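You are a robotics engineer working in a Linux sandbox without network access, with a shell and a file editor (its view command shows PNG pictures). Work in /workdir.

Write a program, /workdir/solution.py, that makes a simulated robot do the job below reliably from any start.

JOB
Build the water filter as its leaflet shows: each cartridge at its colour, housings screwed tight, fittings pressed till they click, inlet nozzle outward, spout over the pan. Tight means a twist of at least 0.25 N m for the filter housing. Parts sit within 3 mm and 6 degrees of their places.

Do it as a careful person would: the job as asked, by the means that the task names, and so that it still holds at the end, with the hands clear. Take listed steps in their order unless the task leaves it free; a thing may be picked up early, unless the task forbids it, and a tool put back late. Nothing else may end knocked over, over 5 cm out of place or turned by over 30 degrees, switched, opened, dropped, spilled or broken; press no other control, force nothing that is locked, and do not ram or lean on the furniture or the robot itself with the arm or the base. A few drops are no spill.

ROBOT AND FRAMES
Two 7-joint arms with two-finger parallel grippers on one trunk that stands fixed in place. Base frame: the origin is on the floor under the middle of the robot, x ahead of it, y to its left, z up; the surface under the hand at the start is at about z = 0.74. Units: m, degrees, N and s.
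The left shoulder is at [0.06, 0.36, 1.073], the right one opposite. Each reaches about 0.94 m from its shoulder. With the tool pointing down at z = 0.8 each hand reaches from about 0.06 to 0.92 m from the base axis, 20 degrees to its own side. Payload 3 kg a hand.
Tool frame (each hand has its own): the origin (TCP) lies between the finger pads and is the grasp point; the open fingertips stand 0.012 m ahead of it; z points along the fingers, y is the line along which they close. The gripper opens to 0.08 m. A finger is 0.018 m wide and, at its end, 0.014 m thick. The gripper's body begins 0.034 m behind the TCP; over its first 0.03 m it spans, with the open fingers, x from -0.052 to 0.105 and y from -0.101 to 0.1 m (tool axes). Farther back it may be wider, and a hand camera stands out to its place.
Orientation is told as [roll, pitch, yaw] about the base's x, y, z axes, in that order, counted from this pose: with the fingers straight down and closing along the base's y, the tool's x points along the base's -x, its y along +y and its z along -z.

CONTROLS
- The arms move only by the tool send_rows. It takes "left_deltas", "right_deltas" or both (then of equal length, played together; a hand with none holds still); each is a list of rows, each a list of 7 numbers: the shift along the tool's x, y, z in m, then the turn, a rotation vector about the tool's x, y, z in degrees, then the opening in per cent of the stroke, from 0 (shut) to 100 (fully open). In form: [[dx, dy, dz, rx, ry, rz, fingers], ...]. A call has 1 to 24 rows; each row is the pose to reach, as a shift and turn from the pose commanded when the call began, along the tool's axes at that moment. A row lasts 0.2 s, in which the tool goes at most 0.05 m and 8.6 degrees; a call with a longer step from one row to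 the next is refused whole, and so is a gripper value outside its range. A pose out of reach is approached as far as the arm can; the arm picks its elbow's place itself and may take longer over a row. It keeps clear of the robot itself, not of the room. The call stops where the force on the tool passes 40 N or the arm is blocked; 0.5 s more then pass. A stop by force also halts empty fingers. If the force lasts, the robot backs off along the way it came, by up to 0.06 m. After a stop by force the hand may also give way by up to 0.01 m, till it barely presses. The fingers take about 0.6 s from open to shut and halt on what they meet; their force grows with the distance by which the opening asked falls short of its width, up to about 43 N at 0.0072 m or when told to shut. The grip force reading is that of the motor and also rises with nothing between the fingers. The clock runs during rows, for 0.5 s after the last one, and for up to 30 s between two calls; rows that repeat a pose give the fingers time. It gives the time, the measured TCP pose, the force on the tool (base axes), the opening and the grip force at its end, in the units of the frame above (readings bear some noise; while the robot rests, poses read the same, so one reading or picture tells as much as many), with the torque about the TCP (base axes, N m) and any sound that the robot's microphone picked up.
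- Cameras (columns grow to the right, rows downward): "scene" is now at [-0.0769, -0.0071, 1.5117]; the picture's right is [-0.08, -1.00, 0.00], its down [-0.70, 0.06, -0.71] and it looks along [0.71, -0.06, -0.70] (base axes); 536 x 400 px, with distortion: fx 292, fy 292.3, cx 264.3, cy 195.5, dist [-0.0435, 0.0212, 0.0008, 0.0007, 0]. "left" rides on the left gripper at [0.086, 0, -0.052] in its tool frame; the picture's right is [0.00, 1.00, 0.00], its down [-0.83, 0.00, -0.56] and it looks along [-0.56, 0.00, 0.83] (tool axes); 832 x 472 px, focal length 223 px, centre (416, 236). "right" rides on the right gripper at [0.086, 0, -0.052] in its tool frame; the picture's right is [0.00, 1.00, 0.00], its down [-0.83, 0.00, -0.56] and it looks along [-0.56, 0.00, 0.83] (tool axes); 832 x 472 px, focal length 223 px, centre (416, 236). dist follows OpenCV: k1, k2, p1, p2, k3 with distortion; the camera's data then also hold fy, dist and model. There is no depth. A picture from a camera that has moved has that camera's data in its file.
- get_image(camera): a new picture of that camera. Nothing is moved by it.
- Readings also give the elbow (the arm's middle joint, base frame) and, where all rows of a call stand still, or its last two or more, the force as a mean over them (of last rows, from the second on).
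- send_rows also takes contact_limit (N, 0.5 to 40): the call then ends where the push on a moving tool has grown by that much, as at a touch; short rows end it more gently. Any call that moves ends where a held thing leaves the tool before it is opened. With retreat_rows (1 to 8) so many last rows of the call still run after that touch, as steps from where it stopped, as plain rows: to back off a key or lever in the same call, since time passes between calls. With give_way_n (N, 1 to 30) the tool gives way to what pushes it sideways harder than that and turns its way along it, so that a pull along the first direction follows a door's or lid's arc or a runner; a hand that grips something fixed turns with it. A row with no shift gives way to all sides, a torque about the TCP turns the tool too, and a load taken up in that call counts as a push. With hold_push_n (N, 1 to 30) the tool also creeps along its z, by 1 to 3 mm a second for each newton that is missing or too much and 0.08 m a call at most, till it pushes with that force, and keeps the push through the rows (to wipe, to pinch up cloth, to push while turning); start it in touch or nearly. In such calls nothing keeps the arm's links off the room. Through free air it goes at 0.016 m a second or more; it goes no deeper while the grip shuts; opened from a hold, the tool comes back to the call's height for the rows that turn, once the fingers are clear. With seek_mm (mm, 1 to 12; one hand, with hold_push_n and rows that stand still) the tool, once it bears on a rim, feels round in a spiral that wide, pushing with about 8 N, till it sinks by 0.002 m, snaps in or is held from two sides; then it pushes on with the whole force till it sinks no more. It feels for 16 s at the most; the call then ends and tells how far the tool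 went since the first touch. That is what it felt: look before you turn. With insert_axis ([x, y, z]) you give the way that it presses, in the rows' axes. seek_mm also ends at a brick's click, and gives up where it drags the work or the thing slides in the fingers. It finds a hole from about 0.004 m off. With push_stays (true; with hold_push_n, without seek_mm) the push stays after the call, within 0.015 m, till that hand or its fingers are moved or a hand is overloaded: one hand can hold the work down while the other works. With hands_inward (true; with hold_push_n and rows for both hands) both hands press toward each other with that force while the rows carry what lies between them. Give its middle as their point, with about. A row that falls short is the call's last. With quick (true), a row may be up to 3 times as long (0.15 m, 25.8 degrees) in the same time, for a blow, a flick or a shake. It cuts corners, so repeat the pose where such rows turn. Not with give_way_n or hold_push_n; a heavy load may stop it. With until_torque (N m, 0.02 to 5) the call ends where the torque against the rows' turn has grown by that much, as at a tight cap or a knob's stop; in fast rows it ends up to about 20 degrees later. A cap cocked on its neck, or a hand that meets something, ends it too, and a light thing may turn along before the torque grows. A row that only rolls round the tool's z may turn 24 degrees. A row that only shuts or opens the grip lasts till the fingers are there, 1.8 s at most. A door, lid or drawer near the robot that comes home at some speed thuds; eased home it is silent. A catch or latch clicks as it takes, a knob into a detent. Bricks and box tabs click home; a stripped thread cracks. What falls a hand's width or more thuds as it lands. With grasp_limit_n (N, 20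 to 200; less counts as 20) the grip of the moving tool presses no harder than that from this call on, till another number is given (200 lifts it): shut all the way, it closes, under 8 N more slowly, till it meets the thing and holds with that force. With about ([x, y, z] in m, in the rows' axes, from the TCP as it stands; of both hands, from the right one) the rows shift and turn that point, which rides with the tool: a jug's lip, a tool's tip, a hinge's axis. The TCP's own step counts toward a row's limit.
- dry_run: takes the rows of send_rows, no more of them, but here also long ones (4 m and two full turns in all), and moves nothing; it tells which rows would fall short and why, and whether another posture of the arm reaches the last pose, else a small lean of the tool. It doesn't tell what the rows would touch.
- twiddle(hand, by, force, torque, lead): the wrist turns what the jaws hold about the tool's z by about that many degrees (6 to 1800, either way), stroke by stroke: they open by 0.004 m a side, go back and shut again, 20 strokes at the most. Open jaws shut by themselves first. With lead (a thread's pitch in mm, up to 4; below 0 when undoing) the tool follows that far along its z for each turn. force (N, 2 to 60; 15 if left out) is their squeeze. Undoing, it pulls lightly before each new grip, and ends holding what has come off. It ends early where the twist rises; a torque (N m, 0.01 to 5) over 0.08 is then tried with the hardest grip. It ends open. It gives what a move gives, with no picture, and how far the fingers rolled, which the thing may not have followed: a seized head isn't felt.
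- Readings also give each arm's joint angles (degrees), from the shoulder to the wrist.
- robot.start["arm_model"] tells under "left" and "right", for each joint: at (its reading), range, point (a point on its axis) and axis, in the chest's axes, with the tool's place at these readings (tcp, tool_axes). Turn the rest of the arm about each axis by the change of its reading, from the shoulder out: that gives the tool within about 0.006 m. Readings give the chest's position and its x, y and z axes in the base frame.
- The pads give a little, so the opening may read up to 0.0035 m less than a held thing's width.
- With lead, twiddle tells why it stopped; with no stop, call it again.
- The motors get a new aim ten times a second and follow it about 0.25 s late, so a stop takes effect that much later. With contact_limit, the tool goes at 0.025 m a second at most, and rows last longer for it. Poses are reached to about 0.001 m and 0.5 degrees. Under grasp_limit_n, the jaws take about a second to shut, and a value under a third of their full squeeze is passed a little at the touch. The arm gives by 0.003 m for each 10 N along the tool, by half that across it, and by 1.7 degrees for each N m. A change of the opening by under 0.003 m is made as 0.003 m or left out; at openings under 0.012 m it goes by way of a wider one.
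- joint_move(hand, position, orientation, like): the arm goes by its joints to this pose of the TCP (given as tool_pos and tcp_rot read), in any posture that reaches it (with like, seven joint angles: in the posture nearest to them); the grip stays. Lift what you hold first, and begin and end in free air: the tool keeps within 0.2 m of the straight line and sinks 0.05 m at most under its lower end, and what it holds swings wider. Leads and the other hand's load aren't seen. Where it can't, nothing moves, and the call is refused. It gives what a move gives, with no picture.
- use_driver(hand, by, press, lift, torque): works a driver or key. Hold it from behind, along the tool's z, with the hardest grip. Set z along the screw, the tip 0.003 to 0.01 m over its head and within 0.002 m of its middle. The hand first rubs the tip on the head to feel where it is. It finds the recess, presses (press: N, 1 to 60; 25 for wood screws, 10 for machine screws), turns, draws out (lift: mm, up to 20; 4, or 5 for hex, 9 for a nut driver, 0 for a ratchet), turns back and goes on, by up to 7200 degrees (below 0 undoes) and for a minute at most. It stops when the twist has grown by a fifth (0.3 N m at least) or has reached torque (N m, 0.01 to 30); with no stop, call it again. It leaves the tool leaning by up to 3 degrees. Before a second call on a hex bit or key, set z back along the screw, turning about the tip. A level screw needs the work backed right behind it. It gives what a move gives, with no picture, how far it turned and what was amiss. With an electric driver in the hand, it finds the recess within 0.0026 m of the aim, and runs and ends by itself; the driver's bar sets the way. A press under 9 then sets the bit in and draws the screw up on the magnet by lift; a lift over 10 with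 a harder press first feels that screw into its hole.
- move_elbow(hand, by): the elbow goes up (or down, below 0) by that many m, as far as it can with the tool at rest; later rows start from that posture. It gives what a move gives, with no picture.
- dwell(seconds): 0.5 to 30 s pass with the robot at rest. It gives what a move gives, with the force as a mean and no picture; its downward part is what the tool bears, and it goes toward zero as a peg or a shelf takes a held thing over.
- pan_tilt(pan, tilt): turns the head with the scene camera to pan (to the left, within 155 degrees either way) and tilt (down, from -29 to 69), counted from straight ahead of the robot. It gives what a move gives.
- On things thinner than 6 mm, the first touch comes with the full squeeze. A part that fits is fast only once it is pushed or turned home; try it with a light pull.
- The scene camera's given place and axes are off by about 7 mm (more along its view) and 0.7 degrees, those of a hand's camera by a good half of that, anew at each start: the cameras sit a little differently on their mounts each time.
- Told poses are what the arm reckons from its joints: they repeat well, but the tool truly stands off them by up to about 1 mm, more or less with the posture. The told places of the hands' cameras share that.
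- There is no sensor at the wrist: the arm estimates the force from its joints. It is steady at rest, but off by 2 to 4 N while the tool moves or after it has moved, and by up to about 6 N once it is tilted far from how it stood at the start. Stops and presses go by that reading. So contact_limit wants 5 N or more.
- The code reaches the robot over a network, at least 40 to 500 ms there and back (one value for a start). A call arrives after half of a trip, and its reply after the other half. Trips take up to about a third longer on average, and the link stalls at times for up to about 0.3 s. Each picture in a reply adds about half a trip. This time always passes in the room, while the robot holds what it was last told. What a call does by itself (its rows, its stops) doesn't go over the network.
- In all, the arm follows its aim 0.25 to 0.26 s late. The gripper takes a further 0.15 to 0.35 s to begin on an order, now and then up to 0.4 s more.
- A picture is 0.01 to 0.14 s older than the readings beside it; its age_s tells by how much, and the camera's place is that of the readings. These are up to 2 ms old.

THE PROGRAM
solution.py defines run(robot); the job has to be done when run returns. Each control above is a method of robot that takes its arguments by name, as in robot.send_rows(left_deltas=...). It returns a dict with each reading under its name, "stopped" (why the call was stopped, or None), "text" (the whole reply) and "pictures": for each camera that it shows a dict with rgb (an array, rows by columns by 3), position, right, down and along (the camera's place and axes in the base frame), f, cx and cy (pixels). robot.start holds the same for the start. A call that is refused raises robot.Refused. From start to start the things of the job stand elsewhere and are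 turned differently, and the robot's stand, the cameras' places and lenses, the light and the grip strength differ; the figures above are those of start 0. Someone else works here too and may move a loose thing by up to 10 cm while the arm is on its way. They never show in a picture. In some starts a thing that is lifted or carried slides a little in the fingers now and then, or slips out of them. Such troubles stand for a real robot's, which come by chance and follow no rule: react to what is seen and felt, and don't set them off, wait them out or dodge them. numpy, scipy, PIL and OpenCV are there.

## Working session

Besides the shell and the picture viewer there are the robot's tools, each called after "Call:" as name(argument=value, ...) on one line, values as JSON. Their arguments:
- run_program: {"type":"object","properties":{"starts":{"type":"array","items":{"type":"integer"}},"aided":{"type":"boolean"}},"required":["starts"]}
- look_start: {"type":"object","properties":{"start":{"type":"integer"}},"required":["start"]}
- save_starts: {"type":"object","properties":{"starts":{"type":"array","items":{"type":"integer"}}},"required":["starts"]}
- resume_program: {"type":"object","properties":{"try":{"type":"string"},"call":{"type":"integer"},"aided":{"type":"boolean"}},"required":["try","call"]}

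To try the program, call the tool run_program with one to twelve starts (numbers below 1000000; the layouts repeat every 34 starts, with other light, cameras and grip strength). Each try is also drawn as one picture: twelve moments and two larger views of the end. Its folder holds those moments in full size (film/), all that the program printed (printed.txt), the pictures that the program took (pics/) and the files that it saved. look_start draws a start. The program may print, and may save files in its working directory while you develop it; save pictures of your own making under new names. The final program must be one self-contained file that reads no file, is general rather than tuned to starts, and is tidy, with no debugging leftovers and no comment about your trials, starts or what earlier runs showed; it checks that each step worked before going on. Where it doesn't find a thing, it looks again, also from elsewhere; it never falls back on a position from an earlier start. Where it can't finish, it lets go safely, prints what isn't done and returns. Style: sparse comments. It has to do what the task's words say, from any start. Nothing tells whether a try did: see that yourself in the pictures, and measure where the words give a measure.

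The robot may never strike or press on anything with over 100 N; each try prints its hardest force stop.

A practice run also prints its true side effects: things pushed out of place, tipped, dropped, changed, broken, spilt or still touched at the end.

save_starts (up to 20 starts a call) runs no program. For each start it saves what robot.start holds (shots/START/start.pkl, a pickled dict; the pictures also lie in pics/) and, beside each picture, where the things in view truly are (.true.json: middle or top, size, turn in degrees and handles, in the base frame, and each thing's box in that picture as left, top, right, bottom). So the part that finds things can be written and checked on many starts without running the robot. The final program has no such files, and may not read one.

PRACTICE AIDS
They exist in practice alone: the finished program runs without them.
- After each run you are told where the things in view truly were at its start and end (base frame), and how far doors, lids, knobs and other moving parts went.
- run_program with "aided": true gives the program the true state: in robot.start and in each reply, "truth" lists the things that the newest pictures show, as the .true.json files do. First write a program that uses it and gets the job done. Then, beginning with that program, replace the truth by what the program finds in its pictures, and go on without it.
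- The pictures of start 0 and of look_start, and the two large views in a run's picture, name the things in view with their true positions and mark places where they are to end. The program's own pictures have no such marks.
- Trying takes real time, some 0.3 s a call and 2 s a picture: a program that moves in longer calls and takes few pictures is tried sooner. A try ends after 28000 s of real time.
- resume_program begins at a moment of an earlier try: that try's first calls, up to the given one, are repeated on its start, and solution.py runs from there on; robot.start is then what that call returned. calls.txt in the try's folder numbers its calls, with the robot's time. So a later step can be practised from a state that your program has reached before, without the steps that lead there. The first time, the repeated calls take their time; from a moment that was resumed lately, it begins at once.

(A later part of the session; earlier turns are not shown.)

```bash
cd /workdir; cat src/b_models.py; cat dev/hooks.py; cat dev/lib.py; cat dev/sum.sh
```

```text
# The things. Places are in the frame of the filter's base: origin under its middle, z from the floor.

TABLE = 0.740
BOSSES = [(40, 125), (40, 40), (40, -45)]
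RING_STANDS = [(-45, 340), (-45, 250), (50, -365)]


def tray(x, y, wall, zs, colour, at=(0, 0)):
    sides = [block((s * (x - wall), s * x), (-y, y), zs, colour) for s in (-1, 1)]
    sides += [block((wall - x, x - wall), (s * (y - wall), s * y), zs, colour) for s in (-1, 1)]
    return moved(shift(at[0] / 1e3, at[1] / 1e3, 0), sides)


SOCKETS = [post(780, 793, 18.5, 'grey', 12, (-50, 150)),
           *[post(780, 791.3, 16.5, 'grey', 8.6, (-50, y)) for y in (110, 74, 44, 8, -24)],
           post(780, 791.4, 21.6, 'grey', 12.5, (-50, -66)), post(780, 797, 18.4, 'grey', 8.8, (45, -135)),
           *tray(34, 32, 3, (780, 784.4), 'grey', (-40, -135))]
MOUNTS = [solid for at in BOSSES for solid in (post(780, 791.7, 42.4, 'white', at=at), post(791.7, 808, 12.7, 'white', at=at))]
LABELS = [block((-5.75, 5.75), (y - 27.5, y + 27.5), (779.9, 780.3), colour)
          for (_, y), colour in zip(BOSSES, ('white', 'black', 'orange'))]
SLAB = [block((-81, 81), (-176, 176), (749, 779), 'any'), block((-79, 79), (-174, 174), (770, 780), 'pale')]
BOARD = [block((-90, 180), (-421, 421), (700, 749), 'board'),
         *[post(749, 760.5, 21, 'board', 8, (143, y)) for y in (128, 92, 48, 12, -45)],
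         post(749, 761.2, 25, 'board', 12, (143, -110)), post(749, 767, 18, 'board', 8, (155, -185)),
         *[solid for (x, y), d, w in [(at, 42.6, 28) for at in RING_STANDS] + [((135, -330), 18, 18)]
           for solid in (post(749, 760, d, 'board', at=(x, y)), block((x - 5, x + 5), (y - w, y + w), (749, 758), 'board'))]]
ROOM = [block((-500, 500), (-660, 640), (600, 740), 'table'),
        block((0, 30), (-900, 900), (0, 310), 'any').moved(shift(0.239, 0, TABLE) @ turn(Y, 30)),
        block((-600, 600), (635, 800), (0, 2000), 'any'),
        block((-74, 169), (-660, -441), (740, 820), 'any'), block((-107, 202), (-660, -474), (740, 840), 'any'),
        *[post(740, 820, 66, 'any', at=(x, -474)) for x in (-74, 169)]]
FIXED = ROOM + BOARD + SLAB + SOCKETS + MOUNTS + LABELS


def fingers(gap):
    g = gap * 500
    return [block((-x, x), (s * (g + y0), s * (g + y1)), zs, 'any') for s in (-1, 1) for x, y0, y1, zs in
            ((9, 0, 14, (-7, 12)), (10, 4, 19, (-14, -7)), (10.5, 5, 23, (-22, -14)), (10.5, 5, 26.5, (-40, -22)))]


def pads(gap):
    return [block((-9, 9), (s * gap * 500, s * (gap * 500 + 9)), (-5.2, 8.9), 'black') for s in (-1, 1)]


PALM = [block((-19, 19), (-99, 99), (-55, -41), 'any'), block((-23, 23), (-102, 102), (-112, -50), 'any'),
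        block((-14, 14), (-93, 93), (-42, -34), 'any'), block((-31, 31), (-60, 60), (-112, -62), 'any'),
        block((-52, 0), (-19, 19), (-82, -46), 'any'),
        block((-10, 10), (-16, 16), (-26, -3.5), 'any').moved(shift(0.086, 0, -0.052) @ turn(Y, -34.3)),
        rod((28, 0, -95), (90, 0, -70), 24, 'any'), post(-170, -110, 92, 'any'),
        *[rod((0, 0, -138), (40, y, -138), 50, 'any') for y in (-95, 95)]]
PALM_IN_VIEW = block((-19, 19), (-99, 99), (-55, -31), 'any')


def sphere_points(n):
    k = np.arange(n) + 0.5
    z, a = 1 - 2 * k / n, k * np.pi * (3 - 5 ** 0.5)
    return np.c_[np.sqrt(1 - z * z) * np.cos(a), np.sqrt(1 - z * z) * np.sin(a), z]


DIRECTIONS = sphere_points(160)


class Kind:
    """What a part looks like and how it can be held. It is written upright on z = 0 and kept about its middle.

    turns is how many places round z look alike (0: all); with ends, it is the same upside down; it lies on a side that faces flat.
    A grip is two ends of the line that the pads press on, the width there, and the closing axis (None: any across z).
    tips are grips that only do for carrying it somewhere.
    key is the colour that gives it away, upright how much likelier it stands than not, homes the stands made for it.
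    """

    def __init__(self, name, solids, grips=(), key='', turns=0, ends=False, flat=X, upright=0.0, homes=(), tips=()):
        self.name, self.key, self.turns, self.ends, self.flat, self.upright = name, key, turns, ends, flat, upright
        heights = np.vstack([s.outline(X, 1)[0] for s in solids])[:, 2]
        self.middle = (heights.min() + heights.max()) / 2
        self.solids = moved(shift(0, 0, -self.middle), solids)
        self.grips, self.tips = ([(np.array(line) / 1e3 - Z * self.middle, width / 1e3, axis) for line, width, axis in g] for g in (grips, tips))
        self.homes = [self.standing(*home) for home in homes]
        self.seen = [s for s in self.solids if s.colour != 'clear']
        step = np.sqrt(sum(norm(s.patches(0.01)[1]).sum() for s in self.seen) / 300)
        pieces = [(*s.patches(step), s.colour) for s in self.seen]
        points, areas = np.vstack([p for p, _, _ in pieces]), np.vstack([a for _, a, _ in pieces])
        outer = distance(self.seen, points + unit(areas) * 3e-4) > 0
        self.points, self.areas = points[outer].astype(np.float32), areas[outer].astype(np.float32)
        self.colours = np.concatenate([[c] * len(p) for p, _, c in pieces])[outer]
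        lifted = self.points + unit(self.areas) * 3e-4
        self.open_to = np.isinf(cast(self.seen, lifted, DIRECTIONS[:, None]))
        self.cloud = Cloud(self.solids, max(0.003, step))
        self.radius = norm(self.cloud.points).max()

    def standing(self, x, y, z, yaw=0):
        return shift(x / 1e3, y / 1e3, z / 1e3 + self.middle) @ turn(Z, yaw)

    def levelled(self, pose):
        """The nearest pose in which the part could stand or lie on a level top."""
        up = pose[2, :3]
        sides = [self.flat, -self.flat] if self.turns else [unit(up * (1, 1, 0))]
        return pose @ swing(max([Z, -Z, *sides], key=lambda side: side @ up), up)

    def alike(self, pose):
        """Poses in which the part looks the same."""
        poses = pose @ turn(Z, np.arange(0, 360, 360 / (self.turns or 12)))
        return np.vstack([poses, poses @ turn(X, 180)]) if self.ends else poses

    def nearest(self, pose, other):
        """The pose that looks like the first and is turned least from the other."""
        pose = min(self.alike(pose), key=lambda T: norm(rotvec(T @ inverse(other))))
        return pose if self.turns else frame((swing(other[:3, 2], pose[:3, 2]) @ other)[:3, :3], place(pose))


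def girth(z0, z1, width, axis=None):
    return ((0, 0, z0), (0, 0, z1)), width, axis


def endwise(height, y=0):
    return ((0, y - 2.5, height / 2), (0, y + 2.5, height / 2)), height, Z


def cartridge(name, body, caps):
    return Kind(name + ' cartridge', [post(0, 4, 32.6, caps, 14.5), post(4, 91, 32, body, 14.5), post(91, 95, 32.6, caps, 14.5)],
                [girth(4, 91, 32)], body, ends=True)


ARCH = [(0, 0, 39.5), (0, 0, 122.5), (-3.5, 0, 135.5), (-13, 0, 146.5), (-26, 0, 151.2), (-62, 0, 152.5), (-74, 0, 149.5),
        (-83, 0, 140), (-85.8, 0, 128.5), (-85.9, 0, 111.5)]
SPOUT = Kind('spout', [post(0, 16.5, 8, 'metal'), post(16.5, 39.5, 19, 'metal'), *[rod(a, b, 9.5, 'metal') for a, b in zip(ARCH, ARCH[1:])]],
             [girth(41.5, 122.5, 9.5, Y), girth(41.5, 122.5, 9.5, X), (((0, 0, 117.5), (-4, 0, 137.5)), 9.5, Y)],
             'metal', turns=1, flat=Y, homes=[(155, -185, 750.5, 15)])
LINK = Kind('link tube', [*[post(*sizes, 'white', at=(0, y)) for y in (-18, 18) for sizes in ((0, 9, 8), (9, 29, 15.2), (29, 30.8, 11))],
                          rod((0, -18, 22.8), (0, 18, 22.8), 10.2, 'blue')],
            [girth(9, 29, 51.2, Y), (((0, -9, 22.8), (0, 9, 22.8)), 10.2, X), *[(((0, y, 9), (0, y, 29)), 15.2, X) for y in (-18, 18)]],
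            'blue', turns=2, tips=[endwise(30.8, -18), endwise(30.8, 18)])
SIEVE = Kind('inlet sieve', [post(0, 26, 11, 'red')], [girth(0, 26, 11)], 'red', ends=True, tips=[endwise(26)])
VALVE = Kind('tap valve', [post(0, 10.3, 12, 'brass'), post(10.3, 21.7, 17.6, 'brass'), post(21.7, 32, 7.5, 'brass')],
             [girth(10.3, 21.7, 17.6)], 'brass', tips=[endwise(32)])
STOPPER = Kind('flush stopper', [post(0, 9, 8, 'black'), post(9, 24.7, 15.6, 'black')], [girth(9, 24.7, 15.6)], 'black',
               tips=[endwise(24.7)])
ELBOW = Kind('inlet elbow', [post(0, 28, 27, 'white', 20), post(28, 37.5, 27, 'white'), post(37.5, 40, 22.5, 'white'),
                             rod((0, 10, 32), (0, 27, 32), 13, 'white'), rod((0, 27, 32), (0, 30.7, 32), 11, 'red')],
             [girth(0, 37.5, 27), (((0, 8.6, 27), (0, 8.6, 37)), 44.2, Y)], 'white', turns=1, tips=[endwise(40)])
COLLAR = Kind('spout collar', [post(0, 5.5, 33, 'metal', 19.6), post(5.5, 9, 28, 'metal', 19.6)], [girth(0, 5.5, 33)],
              'metal', upright=0.15, homes=[(135, -330, 758)])
PAN = Kind('drip pan', [block((-27.4, 27.4), (-25.3, 25.3), (0, 2.5), 'black'), *tray(29.7, 27.6, 2.3, (0, 18), 'black')],
           [girth(0, 18, 56, Y), girth(0, 18, 60, X)], 'black', turns=2, upright=0.15)
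KNOB = Kind('tap knob', [post(0, 11, 29.5, 'blue', 8), post(11, 15, 29.5, 'blue'), post(15, 17, 26.5, 'blue')],
            [girth(0, 15, 29.5)], 'blue', upright=0.15)
RING = Kind('sealing ring', [post(0, 4, 55.5, 'black', 43.5)], [((way * 23.8, way * 23.8 + Z * 4), 7.9, way) for way in circle(1, 1, 24)],
            'black', ends=True, homes=[(x, y, 758) for x, y in RING_STANDS])
GRID = Kind('drip grid', [*[block((x - 2, x + 2), (-24, 24), (10, 12.5), 'metal') for x in range(-24, 25, 8)],
                          *[block((-26, 26), (s * 20, s * 23.5), (0, 10), 'metal') for s in (-1, 1)],
                          block((-10, 10), (-1.25, 1.25), (12.5, 24.5), 'metal')],
            [girth(12.5, 24.5, 2.5, Y), girth(0, 12.5, 48, Y)], 'metal', turns=2, upright=0.1)
CARTRIDGES = [cartridge('sediment', 'white', 'blue'), cartridge('carbon', 'black', 'white'), cartridge('mineral', 'orange', 'white')]
HOUSING = Kind('filter housing', [post(0, 14, 55.3, 'blue', 46), post(14, 104.4, 51, 'clear', 46),
                                  post(104.4, 118, 55.3, 'blue'), post(118, 121, 51, 'blue')],
               [girth(104.4, 118, 55.3), girth(22, 103, 51)], 'blue')


# ---- development hooks (not part of the solution) ----
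import pickle, time as _time, traceback as _tb, io as _io, os as _os
LOG = open('log.txt', 'w')
_S = dict(calls=0, t='0', views=0, t0=_time.time(), note='', ck=0)
KINDS = {k.name: k for k in LARGE + SMALL}
SEATS = [s for step in STEPS for s in step]
def log(*a):
    LOG.write(' '.join(str(x) for x in a) + '\n'); LOG.flush()
def mm(T): return '(%.1f %.1f %.1f)' % tuple(place(T) * 1e3)
def tilt(T): return '%.0f' % angle(T[:3, 2], Z)
def clock(): return f"[c{_S['calls']} t{_S['t']} r{_time.time() - _S['t0']:.0f} u{_time.process_time():.0f}]"
class _Robot:
    def __init__(s, robot): s.r, s.start, s.Refused = robot, robot.start, robot.Refused
    def __getattr__(s, name):
        def f(**k):
            out = getattr(s.r, name)(**k); _S['calls'] += 1; _S['t'] = out.get('time_s', _S['t']); _S['reply'] = out; return out
        return f
def wrap(cls, name):
    def deco(f):
        old = getattr(cls, name); setattr(cls, name, lambda *a, **k: f(old, *a, **k))
    return deco
@wrap(Arm, 'call')
def _(old, self, control, aim=None, **k):
    try:
        return old(self, control, aim, **k)
    finally:
        keep = [l for l in self.text.split('\n') if l.strip() and not (l.startswith(('left_', 'right_', 'chest', 'head', 'time_s')) or 'joints allow' in l or 'stops so far' in l)]
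        keep = [l.replace('the force on the tool changed by as much as was asked', 'touch').split('; the commanded pose')[0] for l in keep]
        o = {a: b for a, b in k.items() if not a.endswith('deltas') and a not in ('hand', 'position', 'orientation', 'like', 'seconds')}
        e = f" dq={np.abs(np.degrees(self.q) - k['like']).max():.0f}" if control == 'joint_move' else ''
        log(f"    c{_S['calls']} {_S['t']} {self.side[0]} {control[:5]} {o or ''} p={mm(self.pose)} F={np.round(_S['reply'].get(self.side + '_contact_force', 0)).tolist()} gap={self.gap * 1e3:.1f}{e} {'! ' + str(keep) if keep else ''}")
@wrap(Arm, 'look')
def _(old, arm):
    v = old(arm); _S['views'] += 1; v.n = _S['views']
    d = dict(png=cv2.imencode('.png', v.rgb)[1], lens=v.lens, tool=v.tool, gap=v.gap, anchor=arm.anchor, mount=arm.mount, balance=arm.balance, side=arm.side,
             parts=[(p.kind.name, p.pose, p.held) for p in _S['job'].bench.parts], truth=_S['reply'].get('truth'), call=_S['calls'])
    pickle.dump(d, open(f'v{v.n:03d}.pkl', 'wb')); return v
@wrap(Arm, 'lower')
def _(old, arm, goal, force):
    h = old(arm, goal, force); log(f'   lower {force} N -> {h * 1e3:.1f} clicks {arm.clicks} xy {((place(arm.pose) - place(goal))[:2] * 1e3).round(1)}'); return h
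@wrap(Search, 'best')
def _(old, s, starts, given=()):
    f = _S['found'] = old(s, starts, given); return f
@wrap(Search, 'refine')
def _(old, s, *a, **k):
    f = old(s, *a, **k); _S.setdefault('refined', []).append((s.kind, f)); del _S['refined'][:-24]; return f
def sight(f): return f'q {f.quality:.2f} e {f.edges:.2f} f {f.fill:.2f} s {f.seen:.1f} lead {f.lead:.2f}' if f else 'none'
@wrap(Lookout, 'locate')
def _(old, job, part, views, resting):
    b = part.pose
    try: old(job, part, views, resting)
    finally:
        log(f"  LOCATE v{[v.n for v in views]} {part.kind.name} {mm(b)} -> {mm(part.pose) + ' tilt ' + tilt(part.pose) + ' turn %.1f' % mismatch(part.kind, b, part.pose)[1] if part.pose is not None else 'LOST'} {sight(_S['found'])}")
@wrap(Lookout, 'inspect')
def _(old, job):
    part = job.arm.load; b = part.pose; _S['refined'] = []
    try: return old(job)
    finally:
        if part.held:
            T = job.arm.pose @ part.pose; fs = [f for _, f in _S['refined']]; k = int(np.argmin([abs(f.pose - T).max() for f in fs])) if fs else 0
            log(f"  INHAND v{_S['views']} {mm(b)} d {((place(part.pose) - place(b)) * 1e3).round(1)} r {np.degrees(rotvec(part.pose @ inverse(b))).round(1)} #{k} {sight(fs[k]) if fs else ''}")
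@wrap(Lookout, 'audit')
def _(old, job, views, parts):
    _S['refined'] = []
    try: old(job, views, parts)
    finally: log(f'   audit v{views[0].n}', *[f'{k.name[:4]} {f.edges:.2f}/{f.fill:.2f}/{f.seen:.1f}' for k, f in _S['refined']])
_align = align
def align(*a):
    x, e = _align(*a); _S['align'] = (x, e); return x, e
@wrap(Lookout, 'register')
def _(old, job, views, point):
    old(job, views, point); x, e = _S['align']; log(f'   register {(x[[0, 1, 3]] * 1e3).round(1)} n {len(e)} e {e.mean() if len(e) else 0:.2f}')
_calibrate = calibrate
def calibrate(arm, views):
    e = _calibrate(arm, views); log('CALIBRATE', arm.side, len(views), round(e, 2), mm(inverse(arm.anchor))); return e
@wrap(Bench, 'sweep')
def _(old, bench, kind, views, *a):
    was = bench.missing(kind); old(bench, kind, views, *a)
    for p in was:
        if p.pose is not None: log(f"  FOUND {kind.name} {mm(p.pose)} tilt {tilt(p.pose)} az {np.degrees(np.arctan2(p.pose[1, 2], p.pose[0, 2])):.0f} least {a[-1]} last {sight(_S['found'])}")
def show(pl): return f'{pl.cost:.1f} {pl.arm.side[0]} w{pl.width * 1e3:.0f}+{(pl.gap - pl.width) * 1e3:.0f} lean {angle((pl.part.pose @ pl.tool)[:3, 2], -Z):.0f}' if pl else 'none'
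for _n in ('direct', 'stand', 'fetch'):
    @wrap(Job, _n)
    def _(old, job, part, seat, obs, n=_n):
        t = _time.time(); pl = old(job, part, seat, obs); log(f"  plan {n} {part.kind.name} {mm(part.pose)} tilt {tilt(part.pose)} {'w/o' if len(obs) < len(job.bench.known(part)) else ''} {show(pl)} {_time.time() - t:.1f}s"); return pl
for _n in ('take', 'insert', 'set_down', 'press', 'screw', 'search', 'recover', 'make_room'):
    @wrap(Job, _n)
    def _(old, job, *a, n=_n):
        what = f'{a[0].stage} {a[0].part.kind.name} {show(a[0])} tcp {mm(a[0].tool)}' if n == 'take' else a[0].kind.name if a and hasattr(a[0], 'kind') else ''
        log(f' {n.upper()} {what} {clock()}')
        try: return old(job, *a)
        except Trouble as e:
            if n == 'recover' or n == 'set_down': log(' trouble in', n, e)
            raise
@wrap(Worker, 'carry')
def _(old, job, *a):
    T = old(job, *a); log(f'  carried to {mm(T)} tilt {tilt(T)} lean {angle(job.arm.pose[:3, 2], -Z):.0f} {clock()}'); return T
def _state(job):
    parts = job.bench.parts; plain = lambda o: {k: v for k, v in vars(o).items() if k not in ('robot', 'kind', 'load', 'seat')}
    return dict(arms=[plain(a) for a in job.arms], arm=job.arms.index(job.arm), parts=[plain(p) for p in parts], views=_S['views'], calls=_S['calls'],
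                done={SEATS.index(p.seat): k for k, p in enumerate(parts) if p.seat}, start=_S['start'])
def restore(job, d):
    parts = job.bench.parts
    for a, s in zip(job.arms, d['arms']): vars(a).update(s)
    for p, s in zip(parts, d['parts']): vars(p).update(s)
    job.arm = job.arms[d['arm']]
    for k, v in d['done'].items(): parts[v].seat = SEATS[k]
    _S['views'], _S['calls'] = d['views'], d['calls']
@wrap(Job, 'advance')
def _(old, job, seat, slack):
    if not job.arm.load: pickle.dump(_state(job), open(f"ck{_S['calls']:04d}.pkl", 'wb'))
    log(f'== {seat.kind.name} {mm(seat.pose)} {clock()}')
    if _S['calls'] > LIMIT or _time.time() - _S['t0'] > REAL or SEATS.index(seat) >= STOP: raise KeyboardInterrupt
    try:
        old(job, seat, slack); part = next((p for p in job.bench.parts if p.seat is seat), None)
    except Trouble as e:
        log(' TROUBLE', e); _S['troubles'] = _S.get('troubles', 0) + 1
        if _S['troubles'] > TROUBLES: raise KeyboardInterrupt
        raise
    if part: log(f'DONE {seat.kind.name} off {((place(part.pose) - place(seat.pose)) * 1e3).round(1)} turn {mismatch(seat.kind, seat.pose, part.pose)[1]:.1f} {clock()}')
@wrap(Lookout, 'begin')
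def _(old, job, robot):
    _S['job'] = job
    restore(job, _S['resume']) if RESUME else old(job, robot)
    log('MISSING', [p.kind.name for p in job.bench.missing()], clock())
RESUME, LIMIT, REAL, STOP, TROUBLES = None, 4000, 9000, 99, 12
_run = run
def run(robot):
    r = _S['robot'] = _Robot(robot)
    if RESUME:
        _S['resume'] = pickle.load(open(RESUME, 'rb')); r.start = _S['resume']['start']
    _S['start'] = {**r.start, 'pictures': {k: {a: b for a, b in v.items() if a != 'rgb'} for k, v in r.start['pictures'].items()}}
    try: _run(r)
    except KeyboardInterrupt: log('CUT SHORT'); print('cut short')
    except Exception: log(_tb.format_exc()); print('exception')
    log('END', clock())
import glob, pickle, os, time, sys
for _f in sorted(glob.glob('/workdir/src/[a-z]_*.py')): exec(compile(open(_f).read(), _f, 'exec'))
from view import sheet, load
np.set_printoptions(precision=3, suppress=True, linewidth=200)
CAM = frame(np.array([[0, 1, 0], [-0.8265, 0, -0.563], [-0.563, 0, 0.8265]]).T, (0.086, 0, -0.052))
class FakeArm:
    def __init__(s, side): s.side = side; s.mount = CAM; s.anchor = SAME; s.gap = 0.08; s.balance = np.ones(3)
def campose(P):
    u, _, v = np.linalg.svd(np.c_[P['right'], P['down'], P['along']]); return frame(u @ v, P['position'])
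def toolpose(r, side): return frame(Rotation.from_euler('xyz', r[side + '_tcp_rot'], degrees=True).as_matrix(), r[side + '_tool_pos']) @ DOWN
def mkview(arm, d, fix=SAME):
    arm.gap = d.get('gap', 0.08); arm.told = d['pose'] if 'pose' in d else fix @ campose(d['pic']) @ inverse(CAM)
    v = View(arm, d['pic']); v.target = d.get('target'); return v
def cal(arm, views, key):
    f = f'/workdir/dev/cache/cal{key}.pkl'
    if not os.path.exists(f):
        e = calibrate(arm, views); pickle.dump((arm.mount, arm.anchor, arm.balance, e), open(f, 'wb'))
    arm.mount, arm.anchor, arm.balance, arm.e = pickle.load(open(f, 'rb'))
def session(s):
    d = f'/workdir/runs/007_start{s}'; st = pickle.load(open(d + '/start.pkl', 'rb')); out = {}
    for c in 'LR':
        arm = FakeArm(c)
        for f in sorted(glob.glob(f'{d}/{c}_*.pkl'), key=lambda f: f[-7:]): out.setdefault(f.split('_')[-2], []).append(mkview(arm, pickle.load(open(f, 'rb'))))
        cal(arm, [v for v in out['base'] if v.arm is arm], f's{s}{c}')
    for t in st['truth']: t['p'] = np.array(t['centre']) - place(st['S'])
    return st, out
SETS = {int(d.split('start')[1]): d for d in sorted(glob.glob('/workdir/runs/00[45]_start*')) if os.path.exists(d + '/R4.pkl')}
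def survey(s):
    d = SETS[s]; st = pickle.load(open(d + '/start.pkl', 'rb')); out = []; r = pickle.load(open(f'/workdir/shots/{s}/start.pkl', 'rb'))
    for c, side in zip('LR', ('left', 'right')):
        arm = FakeArm(c); fix = toolpose(r, side) @ CAM @ inverse(campose(r['pictures'][side]))
        vs = [mkview(arm, pickle.load(open(f'{d}/{c}{k}.pkl', 'rb')), fix) for k in range(5)]; cal(arm, vs, f'{s}{c}'); out += vs
    st['S'] = shift(st['C'] - [0.0005, 0, 0])
    for t in st['truth']: t['p'] = np.array(t['centre']) - place(st['S'])
    return st, out
def outline_px(v, solids, T, step=0.001):
    eye = apply(inverse(T), place(v.pose)); P = np.vstack([s.outline(eye, step)[0] for s in solids])
    ok = (cast(solids, eye, P - eye, 1e-4) > 0.999) & (distance(solids, P) > -1e-4); P = apply(T, P[ok]); return P[apply(inverse(v.pose), P)[:, 2] > 0.01]
def draw(v, solids, T, half=None, size=240, step=0.001, centre=None):
    P = outline_px(v, solids, T, step); c = place(T) if centre is None else np.array(centre); eye = place(v.pose)
    half = half or (norm(P - c).max() * 1.25 if len(P) else 0.03)
    a = unit(c - eye); r = unit(np.cross(a, Z + 0.05 * X)); d = np.cross(a, r); t = np.linspace(-half, half, size)
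    im = cv2.remap(v.rgb, v.project(c + t[None, :, None] * r + t[:, None, None] * d).astype(np.float32), None, cv2.INTER_CUBIC)
    Q = eye + (P - eye) * (norm(c - eye) / ((P - eye) @ a))[:, None] - c
    uv = np.round((np.c_[Q @ r, Q @ d] / half + 1) / 2 * (size - 1)).astype(int); uv = uv[((uv >= 0) & (uv < size)).all(1)]
    im[uv[:, 1], uv[:, 0]] = (0, 255, 0); return im
def overlay(v, items, step=0.002):
    im = v.rgb.copy()
    for solids, T in items:
        uv = np.round(v.project(outline_px(v, solids, T, step))).astype(int); uv = uv[((uv >= 0) & (uv < v.size)).all(1)]; im[uv[:, 1], uv[:, 0]] = (0, 255, 0)
    return im
def label(im, text):
    im = np.ascontiguousarray(im)
    for k, t in enumerate(text.split('\n')):
        cv2.putText(im, t, (2, 11 + 12 * k), 0, 0.38, (0, 0, 0), 3); cv2.putText(im, t, (2, 11 + 12 * k), 0, 0.38, (255, 255, 0), 1)
    return im
def show(S,f,w,size=300):
    kind=S.kind; rel=inverse(w.pose)@f.pose
    P,n,off,st=w.edges(kind.seen,rel,1.5); m=np.minimum(2*st,1)*np.exp(-(off/0.8)**2)
    c=w.view.project(place(f.pose)[None])[0]; uv=w.view.pixels(apply(rel,P)); h=abs(uv-c).max()*1.2
    M=np.array([[size/2/h,0,size/2-c[0]*size/2/h],[0,size/2/h,size/2-c[1]*size/2/h]])
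    im=cv2.warpAffine((255*(w.view.rgb/255.)**0.7).astype(np.uint8),M,(size,size),flags=cv2.INTER_CUBIC)
    for (u,v),k in zip(uv@M[:,:2].T+M[:,2],m): cv2.circle(im,(int(u),int(v)),1,(int(255*(1-k)),int(255*k),0),-1)
    return im
ims=[]
KINDS={k.name:k for k in LARGE+SMALL}
def loadv(f):
    d=pickle.load(open(f,'rb')); a=FakeArm('x'); a.anchor,a.mount,a.balance,a.told,a.gap=d['anchor'],d['mount'],d['balance'],d['tool'],d['gap']
    L=d['lens']; v=View(a,dict(rgb=d['rgb'],f=L[0,0],cx=L[0,2]+0.5,cy=L[1,2]+0.5)); v.parts=[(KINDS[n],(a.anchor@a.told@T if h else T)) for n,T,h in d['parts'] if T is not None]; v.name=os.path.basename(f)[:-4]; return v
def crop(v,c,half=0.04,size=400,lines=False):
    im=draw(v,[s for k,T in v.parts for s in moved(T,k.solids) if norm(place(T)-c)<half*1.5]+SOCKETS if lines else ROOM[3:],SAME,half,size,centre=c); return label((255*(im/255.)**0.8).astype(np.uint8),v.name)
def RUN(r): return glob.glob(f'/workdir/runs/{r}')[0] if '_' in r else None
class RArm(FakeArm):
    load = None
    pose = property(lambda s: s.anchor @ s.told)
    def look(s): return s.view
def replay(run, n, *more):
    """A Lookout as it was at view n; job.views has that view and the more."""
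    job = Job.__new__(Job); job.bench = Bench(); job.views = []
    for k in (n, *more)[::-1]:
        d = pickle.load(open(f'/workdir/runs/{run}/v{k:03d}.pkl', 'rb')); a = RArm(d['side'])
        a.anchor, a.mount, a.balance, a.told, a.gap = d['anchor'], d['mount'], d['balance'], d['tool'], d['gap']
        L = d['lens']; a.view = View(a, dict(rgb=cv2.imdecode(d['png'], 1), f=L[0, 0], cx=L[0, 2] + 0.5, cy=L[1, 2] + 0.5)); a.view.n = k; job.views.insert(0, a.view)
    for p, (_, T, h) in zip(job.bench.parts, d['parts']):
        p.pose, p.held = T, h
        if h: a.load = p
    job.arm, job.arms = a, [a]
    return job
def bright(im, g=0.75): return (255 * (im / 255.) ** g).astype(np.uint8)
def part_of(job, name, near=None):
    ps = [p for p in job.bench.parts if name in p.kind.name and p.pose is not None]
    return min(ps, key=lambda p: norm(place(job.where(p)) - np.array(near) / 1e3)) if near is not None else ps[0]
def checkpoint(run, call):
    """The Job as it was at a checkpoint (no robot)."""
    d = pickle.load(open(f'/workdir/runs/{run}/ck{call:04d}.pkl', 'rb'))
    class R: start = d['start']
    job = Job(R); parts = job.bench.parts; seats = [s for step in STEPS for s in step]
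    for a, s in zip(job.arms, d['arms']): vars(a).update(s)
    for p, s in zip(parts, d['parts']): vars(p).update(s)
    job.arm = job.arms[d['arm']]
    for k, v in d['done'].items(): parts[v].seat = seats[k]
    return job
def mm(T): return (place(T) * 1e3).round(1)
def showplan(pl): return f'{pl.cost:.1f} {pl.arm.side[0]} w{pl.width * 1e3:.0f}+{(pl.gap - pl.width) * 1e3:.0f} lean {angle((pl.part.pose @ pl.tool)[:3, 2], -Z):.0f} tcp {mm(pl.tool)}' if pl else 'none'
#!/bin/bash
# compact story of a run: one line per seat
awk '/^ TAKE/ {printf " %s:%s(%s)", substr($2,1,1), ($3 ~ /sediment|carbon|mineral|link|spout/ && $4 !~ /collar/ ? substr($3,1,5) : substr($4,1,5)), $(NF-3); next}
/^ PRESS/ {printf " P"} /^ SCREW/ {printf " SCR"} /^ SEARCH/ {printf " SEARCH"} /^ MAKE_ROOM/ {printf " MR"}
/^ TROUBLE/ {s=$0; sub(/ TROUBLE (the )?/,"",s); printf " <%s>", substr(s,1,44)}
/^DONE/ {s=$0; sub(/DONE [a-z]+ /,"",s); sub(/ t[0-9.]+ r.*/,"",s); gsub(/ +/," ",s); print " => " s}
/^(MISSING|CUT|END|Traceback|[A-Za-z]*Error)/ {print}' /workdir/runs/$1/log.txt | sed 's/(\[/(/g'
```

```bash
cd /workdir; cat src/f_plan.py; for s in 1 8; do echo "--- $s"; dev/sum.sh 022_start$s | tail -8; done
```

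```text
# Choosing where to look from, and how to take a part so that it can be put where it has to go.


def viewpoints(arm, centre, size, screens, obstacles, others):
    """Tool poses from which the camera sees a thing past the screens, and from another side than the other eyes; with costs."""
    sides = [Z] + [(turn(Z, a) @ turn(Y, t))[:3, 2] for t in (20, 38, 55) for a in range(0, 360, 30)]
    eyes = np.array([centre + side * (0.115 + size) * k for side in sides for k in (1, 1.3, 1.7, 2.2)])
    probes = centre + DIRECTIONS[:100:5] * size * 0.6
    probes = probes[distance(screens, probes) > 0] if (distance(screens, probes) > 0).any() else probes
    costs = 6 * (cast(screens, eyes[:, None], probes - eyes[:, None]) < 0.98).mean(1) + 2 * np.log(norm(eyes - centre))
    for other in others:
        costs += 3 * np.clip(1 - angle(eyes - centre, other - centre) / 55, 0, 1)
    turns = np.array([turn(Z, yaw) @ turn(Y, pitch) @ DOWN for yaw in range(0, 360, 30) for pitch in (0, 28)])
    tools = (shift(eyes)[:, None] @ turns @ shift(-place(arm.mount))).reshape(-1, 4, 4)
    costs = np.repeat(costs, len(turns)) + 0.3 * (1 + tools[:, 2, 2] > 0.01)
    local = apply(inverse(tools), probes)
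    q = apply(inverse(arm.mount), local)
    hidden = cast(fingers(arm.gap) + PALM[:2], place(arm.mount), local - place(arm.mount)) < 1
    costs += 6 * (hidden | (abs(q[..., :2]) > q[..., 2:] * (1.3, 0.8)).any(-1)).mean(1)
    costs += 2 * norm(place(tools) - place(arm.pose)) + 0.35 * norm(rotvec(tools @ inverse(arm.pose)))
    best = np.argsort(costs)[:1200]
    best = best[arm.clearance(tools[best], obstacles) > 0.018]
    return tools[best], costs[best]


def comfort(rise):
    """The cost of a tool's lean, from how much its fingers point up: none straight down, and infinite from below."""
    lean = np.degrees(np.arccos(np.clip(-rise, -1, 1)))
    return np.where(lean < 100, (lean / 60) ** 2 + np.maximum(lean - 90, 0), np.inf)


def pad_depth(points):
    """How far points in the tool's frame lie inside the edges of the pads."""
    return np.minimum(0.009 - abs(points[..., 0]), np.minimum(points[..., 2] + 0.006, 0.012 - points[..., 2]))


def holds(grips, pose, lean):
    """Families of tool poses, in a part's frame, that put the pads on its grips and differ in place only; with costs."""
    up = pose[2, :3]
    level = unit(np.cross(Z, up) + 1e-6 * X)
    for line, width, axis in grips:
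        across = [axis, -axis] if axis is not None else turn(Z, np.arange(0, 360, 15))[:, :3, :3] @ level
        length, along = norm(line[1] - line[0]), unit(line[1] - line[0])
        points = np.linspace(*line, int(length / 0.001) + 1)
        places = line.mean(0) + along * np.linspace(-1, 1, 23 if length > 0.005 else 29)[:, None] * (length / 2 + 0.012)
        for y in (y for y in across if abs(up @ y) < 0.6):
            aside = np.cross(y, along)
            tcps = (places[:, None] + aside * np.arange(-0.01, 0.011, 0.002)[:, None]).reshape(-1, 3)
            for R in turn(y, np.arange(0, 360, 15 if abs(up[2]) > 0.8 else 7.5))[:, :3, :3] @ np.c_[aside, y, along]:
                if -up @ R[:, 2] > np.cos(np.radians(lean)):
                    depth = pad_depth((points - tcps[:, None]) @ R)
                    span = np.clip(depth / 0.002, 0, 1).sum(1) * 0.001
                    costs = 2 * np.clip(1 - span / min(length + 0.001, 0.013), 0, 1) + 2 * abs(up @ y)
                    costs += 2 * np.clip(1 - depth.max(1) / 0.007, 0, 1) ** 2 + 20 * abs((tcps - line[0]) @ aside)
                    costs += 15 * norm(np.cross(tcps, up)) + 15 * np.maximum(tcps @ up, 0)
                    costs += np.clip(1 - pad_depth((points - up * 0.004 - tcps[:, None]) @ R).max(1) / 0.004, 0, 1.5)
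                    fit = (depth.max(1) > min(0.0022, length / 5)) & (span > (min(0.0045, length / 2) if length > 0.005 else 0))
                    if fit.any():
                        yield frame(R, tcps[fit]), costs[fit], width, line.mean(0)


def room_cost(room):
    return np.where(room > 0.0003, 1.5 * np.clip(1 - room / 0.003, 0, 1) ** 2 + 0.4 * np.clip(1 - room / 0.008, 0, 1), np.inf)


def way_in(tools, gaps, obstacles, heights=(0, 0.007, 0.018, 0.035, 0.06)):
    """The least room round the open hand on its way straight down to each pose."""
    room = np.full(len(tools), 0.008)
    for height in heights:
        free = room > 0
        room[free] = np.minimum(room[free], hand_clearance(lifted(tools[free], height), gaps[free], obstacles, 0.008))
    return room


def way_off(tools, widths, obstacles, sink=0.0):
    """The least room round the hand where it puts a part: shut and pushing that much deeper, then open on its way up."""
    shut = hand_clearance(lifted(tools, -sink), widths, obstacles, 0.001)
    return np.where(shut > 0.0003, way_in(tools, np.minimum(0.08, widths + 0.007), obstacles), shut)


def leading(groups, costs, count):
    """The cheapest few of each group, by index."""
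    order = np.lexsort((costs, groups))
    rank = np.arange(len(order)) - np.searchsorted(groups[order], groups[order])
    return order[(rank < count) & np.isfinite(costs[order])]


class Plan:
    """How to move a part: the tool's pose on it before and after closing, the width and the opening there, and where it may go."""

    def __init__(self, cost, part, arm, posture, tool, closed, width, gap, goals):
        self.cost, self.part, self.arm, self.posture, self.stage = cost, part, arm, posture, None
        self.tool, self.closed, self.width, self.gap, self.goals = tool, closed, width, gap, goals


class Planner:
    """Plans for one part as it lies now, up to some lean of the tool. Rough ones may take it endwise or askew."""

    def __init__(self, part, obstacles, arms, lean=92, rough=False):
        self.part, self.obstacles, self.arms, self.costs = part, obstacles, arms, np.zeros(0)
        kind, pose, families = part.kind, part.pose, []
        for tools, costs, width, middle in holds(kind.grips + kind.tips * rough, pose, lean):
            for skew in (0, -15, 15, -30, 30) if rough and abs(pose[2, 2]) < 0.8 and kind.radius < 0.04 else (0,):
                families.append((about(middle, turn(pose[2, :3], skew)) @ tools, tools, costs + abs(skew) / 20, costs * 0 + width))
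        if not families:
            return
        middles, slack = np.array([frame(tools[0, :3, :3], place(tools).mean(0)) for tools, *_ in families]), 0.009 + kind.radius / 3
        likely = PALM_CLOUD.clearance(pose @ middles, obstacles, 1e-4 - slack) > -slack
        families = [family for family, keep in zip(families, likely) if keep] or families[:1]
        tools, closed, costs, widths = (np.concatenate(column) for column in zip(*families))
        family = np.repeat(np.arange(len(families)), [len(f[0]) for f in families])
        costs += 1.5 * np.clip(1 - distance(kind.solids, place(closed @ arms[0].mount)) / 0.05, 0, 1)
        for failed in part.failed:
            costs += 2.5 * (norm(rotvec(pose @ tools @ inverse(failed))) < 0.3)
        k = np.flatnonzero(hand_clearance(pose @ tools, widths + 0.005, obstacles, 0.001) > 0.0003)
        k = k[hand_clearance(closed[k], widths[k] + 0.0005, kind.solids, 0.001) > -0.0003]
        k = k[leading(family[k], costs[k] + RANDOM.uniform(0, 0.4, len(k)), 8 if rough else 20)]
        gaps = np.minimum(0.08, widths[k] + np.array([0.024, 0.016, 0.01, 0.006])[:, None])
        totals = np.array([cost + room_cost(way_in(pose @ tools[k], gap, obstacles + moved(pose, kind.solids)))
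                           for gap, cost in zip(gaps, (0.1, 0, 0.25, 0.7))])
        self.tools, self.closed, self.widths, self.family = tools[k], closed[k], widths[k], family[k]
        self.costs, self.gaps = totals.min(0) + costs[k] + comfort((pose @ tools[k])[:, 2, 2]), gaps[totals.argmin(0), np.arange(len(k))]
        first, strains = leading(self.family, self.costs, 1), np.full(len(families), np.inf)
        if len(first):
            strains[self.family[first]] = np.min([arm.postures(pose @ self.tools[first], obstacles)[1] for arm in arms], 0)
        self.strains = strains[self.family]

    def best(self, targets, extra, lean=1.0, sink=0.0):
        """The cheapest plan that brings the part to one of the targets, or None. The lean at the target is weighted."""
        if not len(targets) or not len(self.costs):
            return None
        bounds = self.costs[:, None] + lean * comfort(targets[:, 2, :3] @ self.closed[:, :3, 2].T).T + extra
        hopes = bounds + 0.5 * self.strains[:, None] + RANDOM.uniform(0, 0.3, bounds.shape)
        order = np.argsort(hopes, None)[:np.isfinite(hopes).sum()]
        plans, tried = [], set()
        for first in range(0, min(len(order), 20000), 1000):
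            k, t = np.unravel_index(order[first:first + 1000], bounds.shape)
            if plans and min(plan.cost for plan in plans) < hopes[k, t].min() + 1.5:
                break
            room = way_off(targets[t] @ self.closed[k], self.widths[k], self.obstacles, sink)
            costs, pairs = bounds[k, t] + room_cost(room), self.family[k] * len(targets) + t
            best = sorted((n for n in leading(pairs, costs, 1) if pairs[n] not in tried), key=(costs + 0.5 * self.strains[k]).__getitem__)[:60]
            tried.update(pairs[best])
            plans += self.reachable(costs[best], k[best], targets[t[best]], (targets, extra)) if best else []
        return min(plans, key=lambda plan: plan.cost, default=None)

    def reachable(self, costs, chosen, targets, goals):
        plans = []
        ends = np.stack([self.part.pose @ self.tools[chosen], targets @ self.closed[chosen]], 1).reshape(-1, 4, 4)
        for arm in self.arms:
            q, strain = arm.postures(ends, self.obstacles)
            above = arm.converge(lifted(ends, 0.04), q).reshape(-1, 2, 7)
            totals = costs + 0.5 * strain.reshape(-1, 2).sum(1) + 0.15 * np.ptp(above, axis=1).max(1)
            plans += [Plan(total, self.part, arm, postures[0], self.tools[k], self.closed[k], self.widths[k], self.gaps[k], goals)
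                      for total, k, postures in zip(totals, chosen, above) if np.isfinite(total)]
        return plans
--- 1
 f:stopp(c173) <part slipped out of the fingers> SEARCH s:stopp(c208) <part slipped out of the fingers> SEARCH d:stopp(c247) => stopper off [0. 0. 0.] turn 0.0 [c273
 MR f:spout(c273) f:valve(c308) d:valve(c339) => valve off [0. 0. 0.] turn 0.0 [c372
 s:elbow(c372) <part slipped out of the fingers> SEARCH d:elbow(c477) <part slipped out of the fingers> SEARCH f:elbow(c506) d:elbow(c536) => elbow off [0. 0. 0.] turn 0.0 [c569
 d:colla(c569) <part slipped out of the fingers> SEARCH d:colla(c598) => collar off [ 0.4 -0.3 0.5] turn 1.2 [c632
 d:knob(c632) => knob off [0. 0. 0.] turn 0.0 [c661
 d:pan(c661) => pan off [-0.5 1.2 0. ] turn 0.5 [c696
 d:ring(c696) <fingers have missed the sealing ring> d:ring(c715) <part slipped out of the fingers> d:ring(c734) <fingers have missed the sealing ring> d:ring(c749) P P MR <sealing ring can't be got at> d:ring(c812) <part slipped out of the fingers> SEARCH d:ring(c854) <fingers have met something>CUT SHORT
END [c869 t1416.7 r1105 u309]
--- 8
 f:valve(c404) d:valve(c435) P => valve off [0. 0. 0.] turn 0.0 [c487
 s:elbow(c487) d:elbow(c519) => elbow off [0. 0. 0.] turn 0.0 [c548
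 f:colla(c548) d:colla(c581) => collar off [-0.1 0.3 0.9] turn 1.1 [c615
 d:knob(c615) => knob off [0. 0. 0.] turn 0.0 [c642
 d:pan(c642) => pan off [0. 1.5 0.3] turn 1.7 [c677
 d:ring(c677) P => ring off [0.9 0. 2.2] turn 3.3 [c728
 d:ring(c728) <part slipped out of the fingers> d:ring(c751) <part slipped out of the fingers> SEARCH P P d:ring(c828) <fingers have met something> d:ring(c844) <fingers have met something> d:ring(c858) <fingers have met something> d:ring(c874) <fingers have met something> d:ring(c888) <fingers have met something> d:ring(c904) <arm was stopped on its way: stopped in row 6>CUT SHORT
END [c919 t1659.5 r1178 u288]
```

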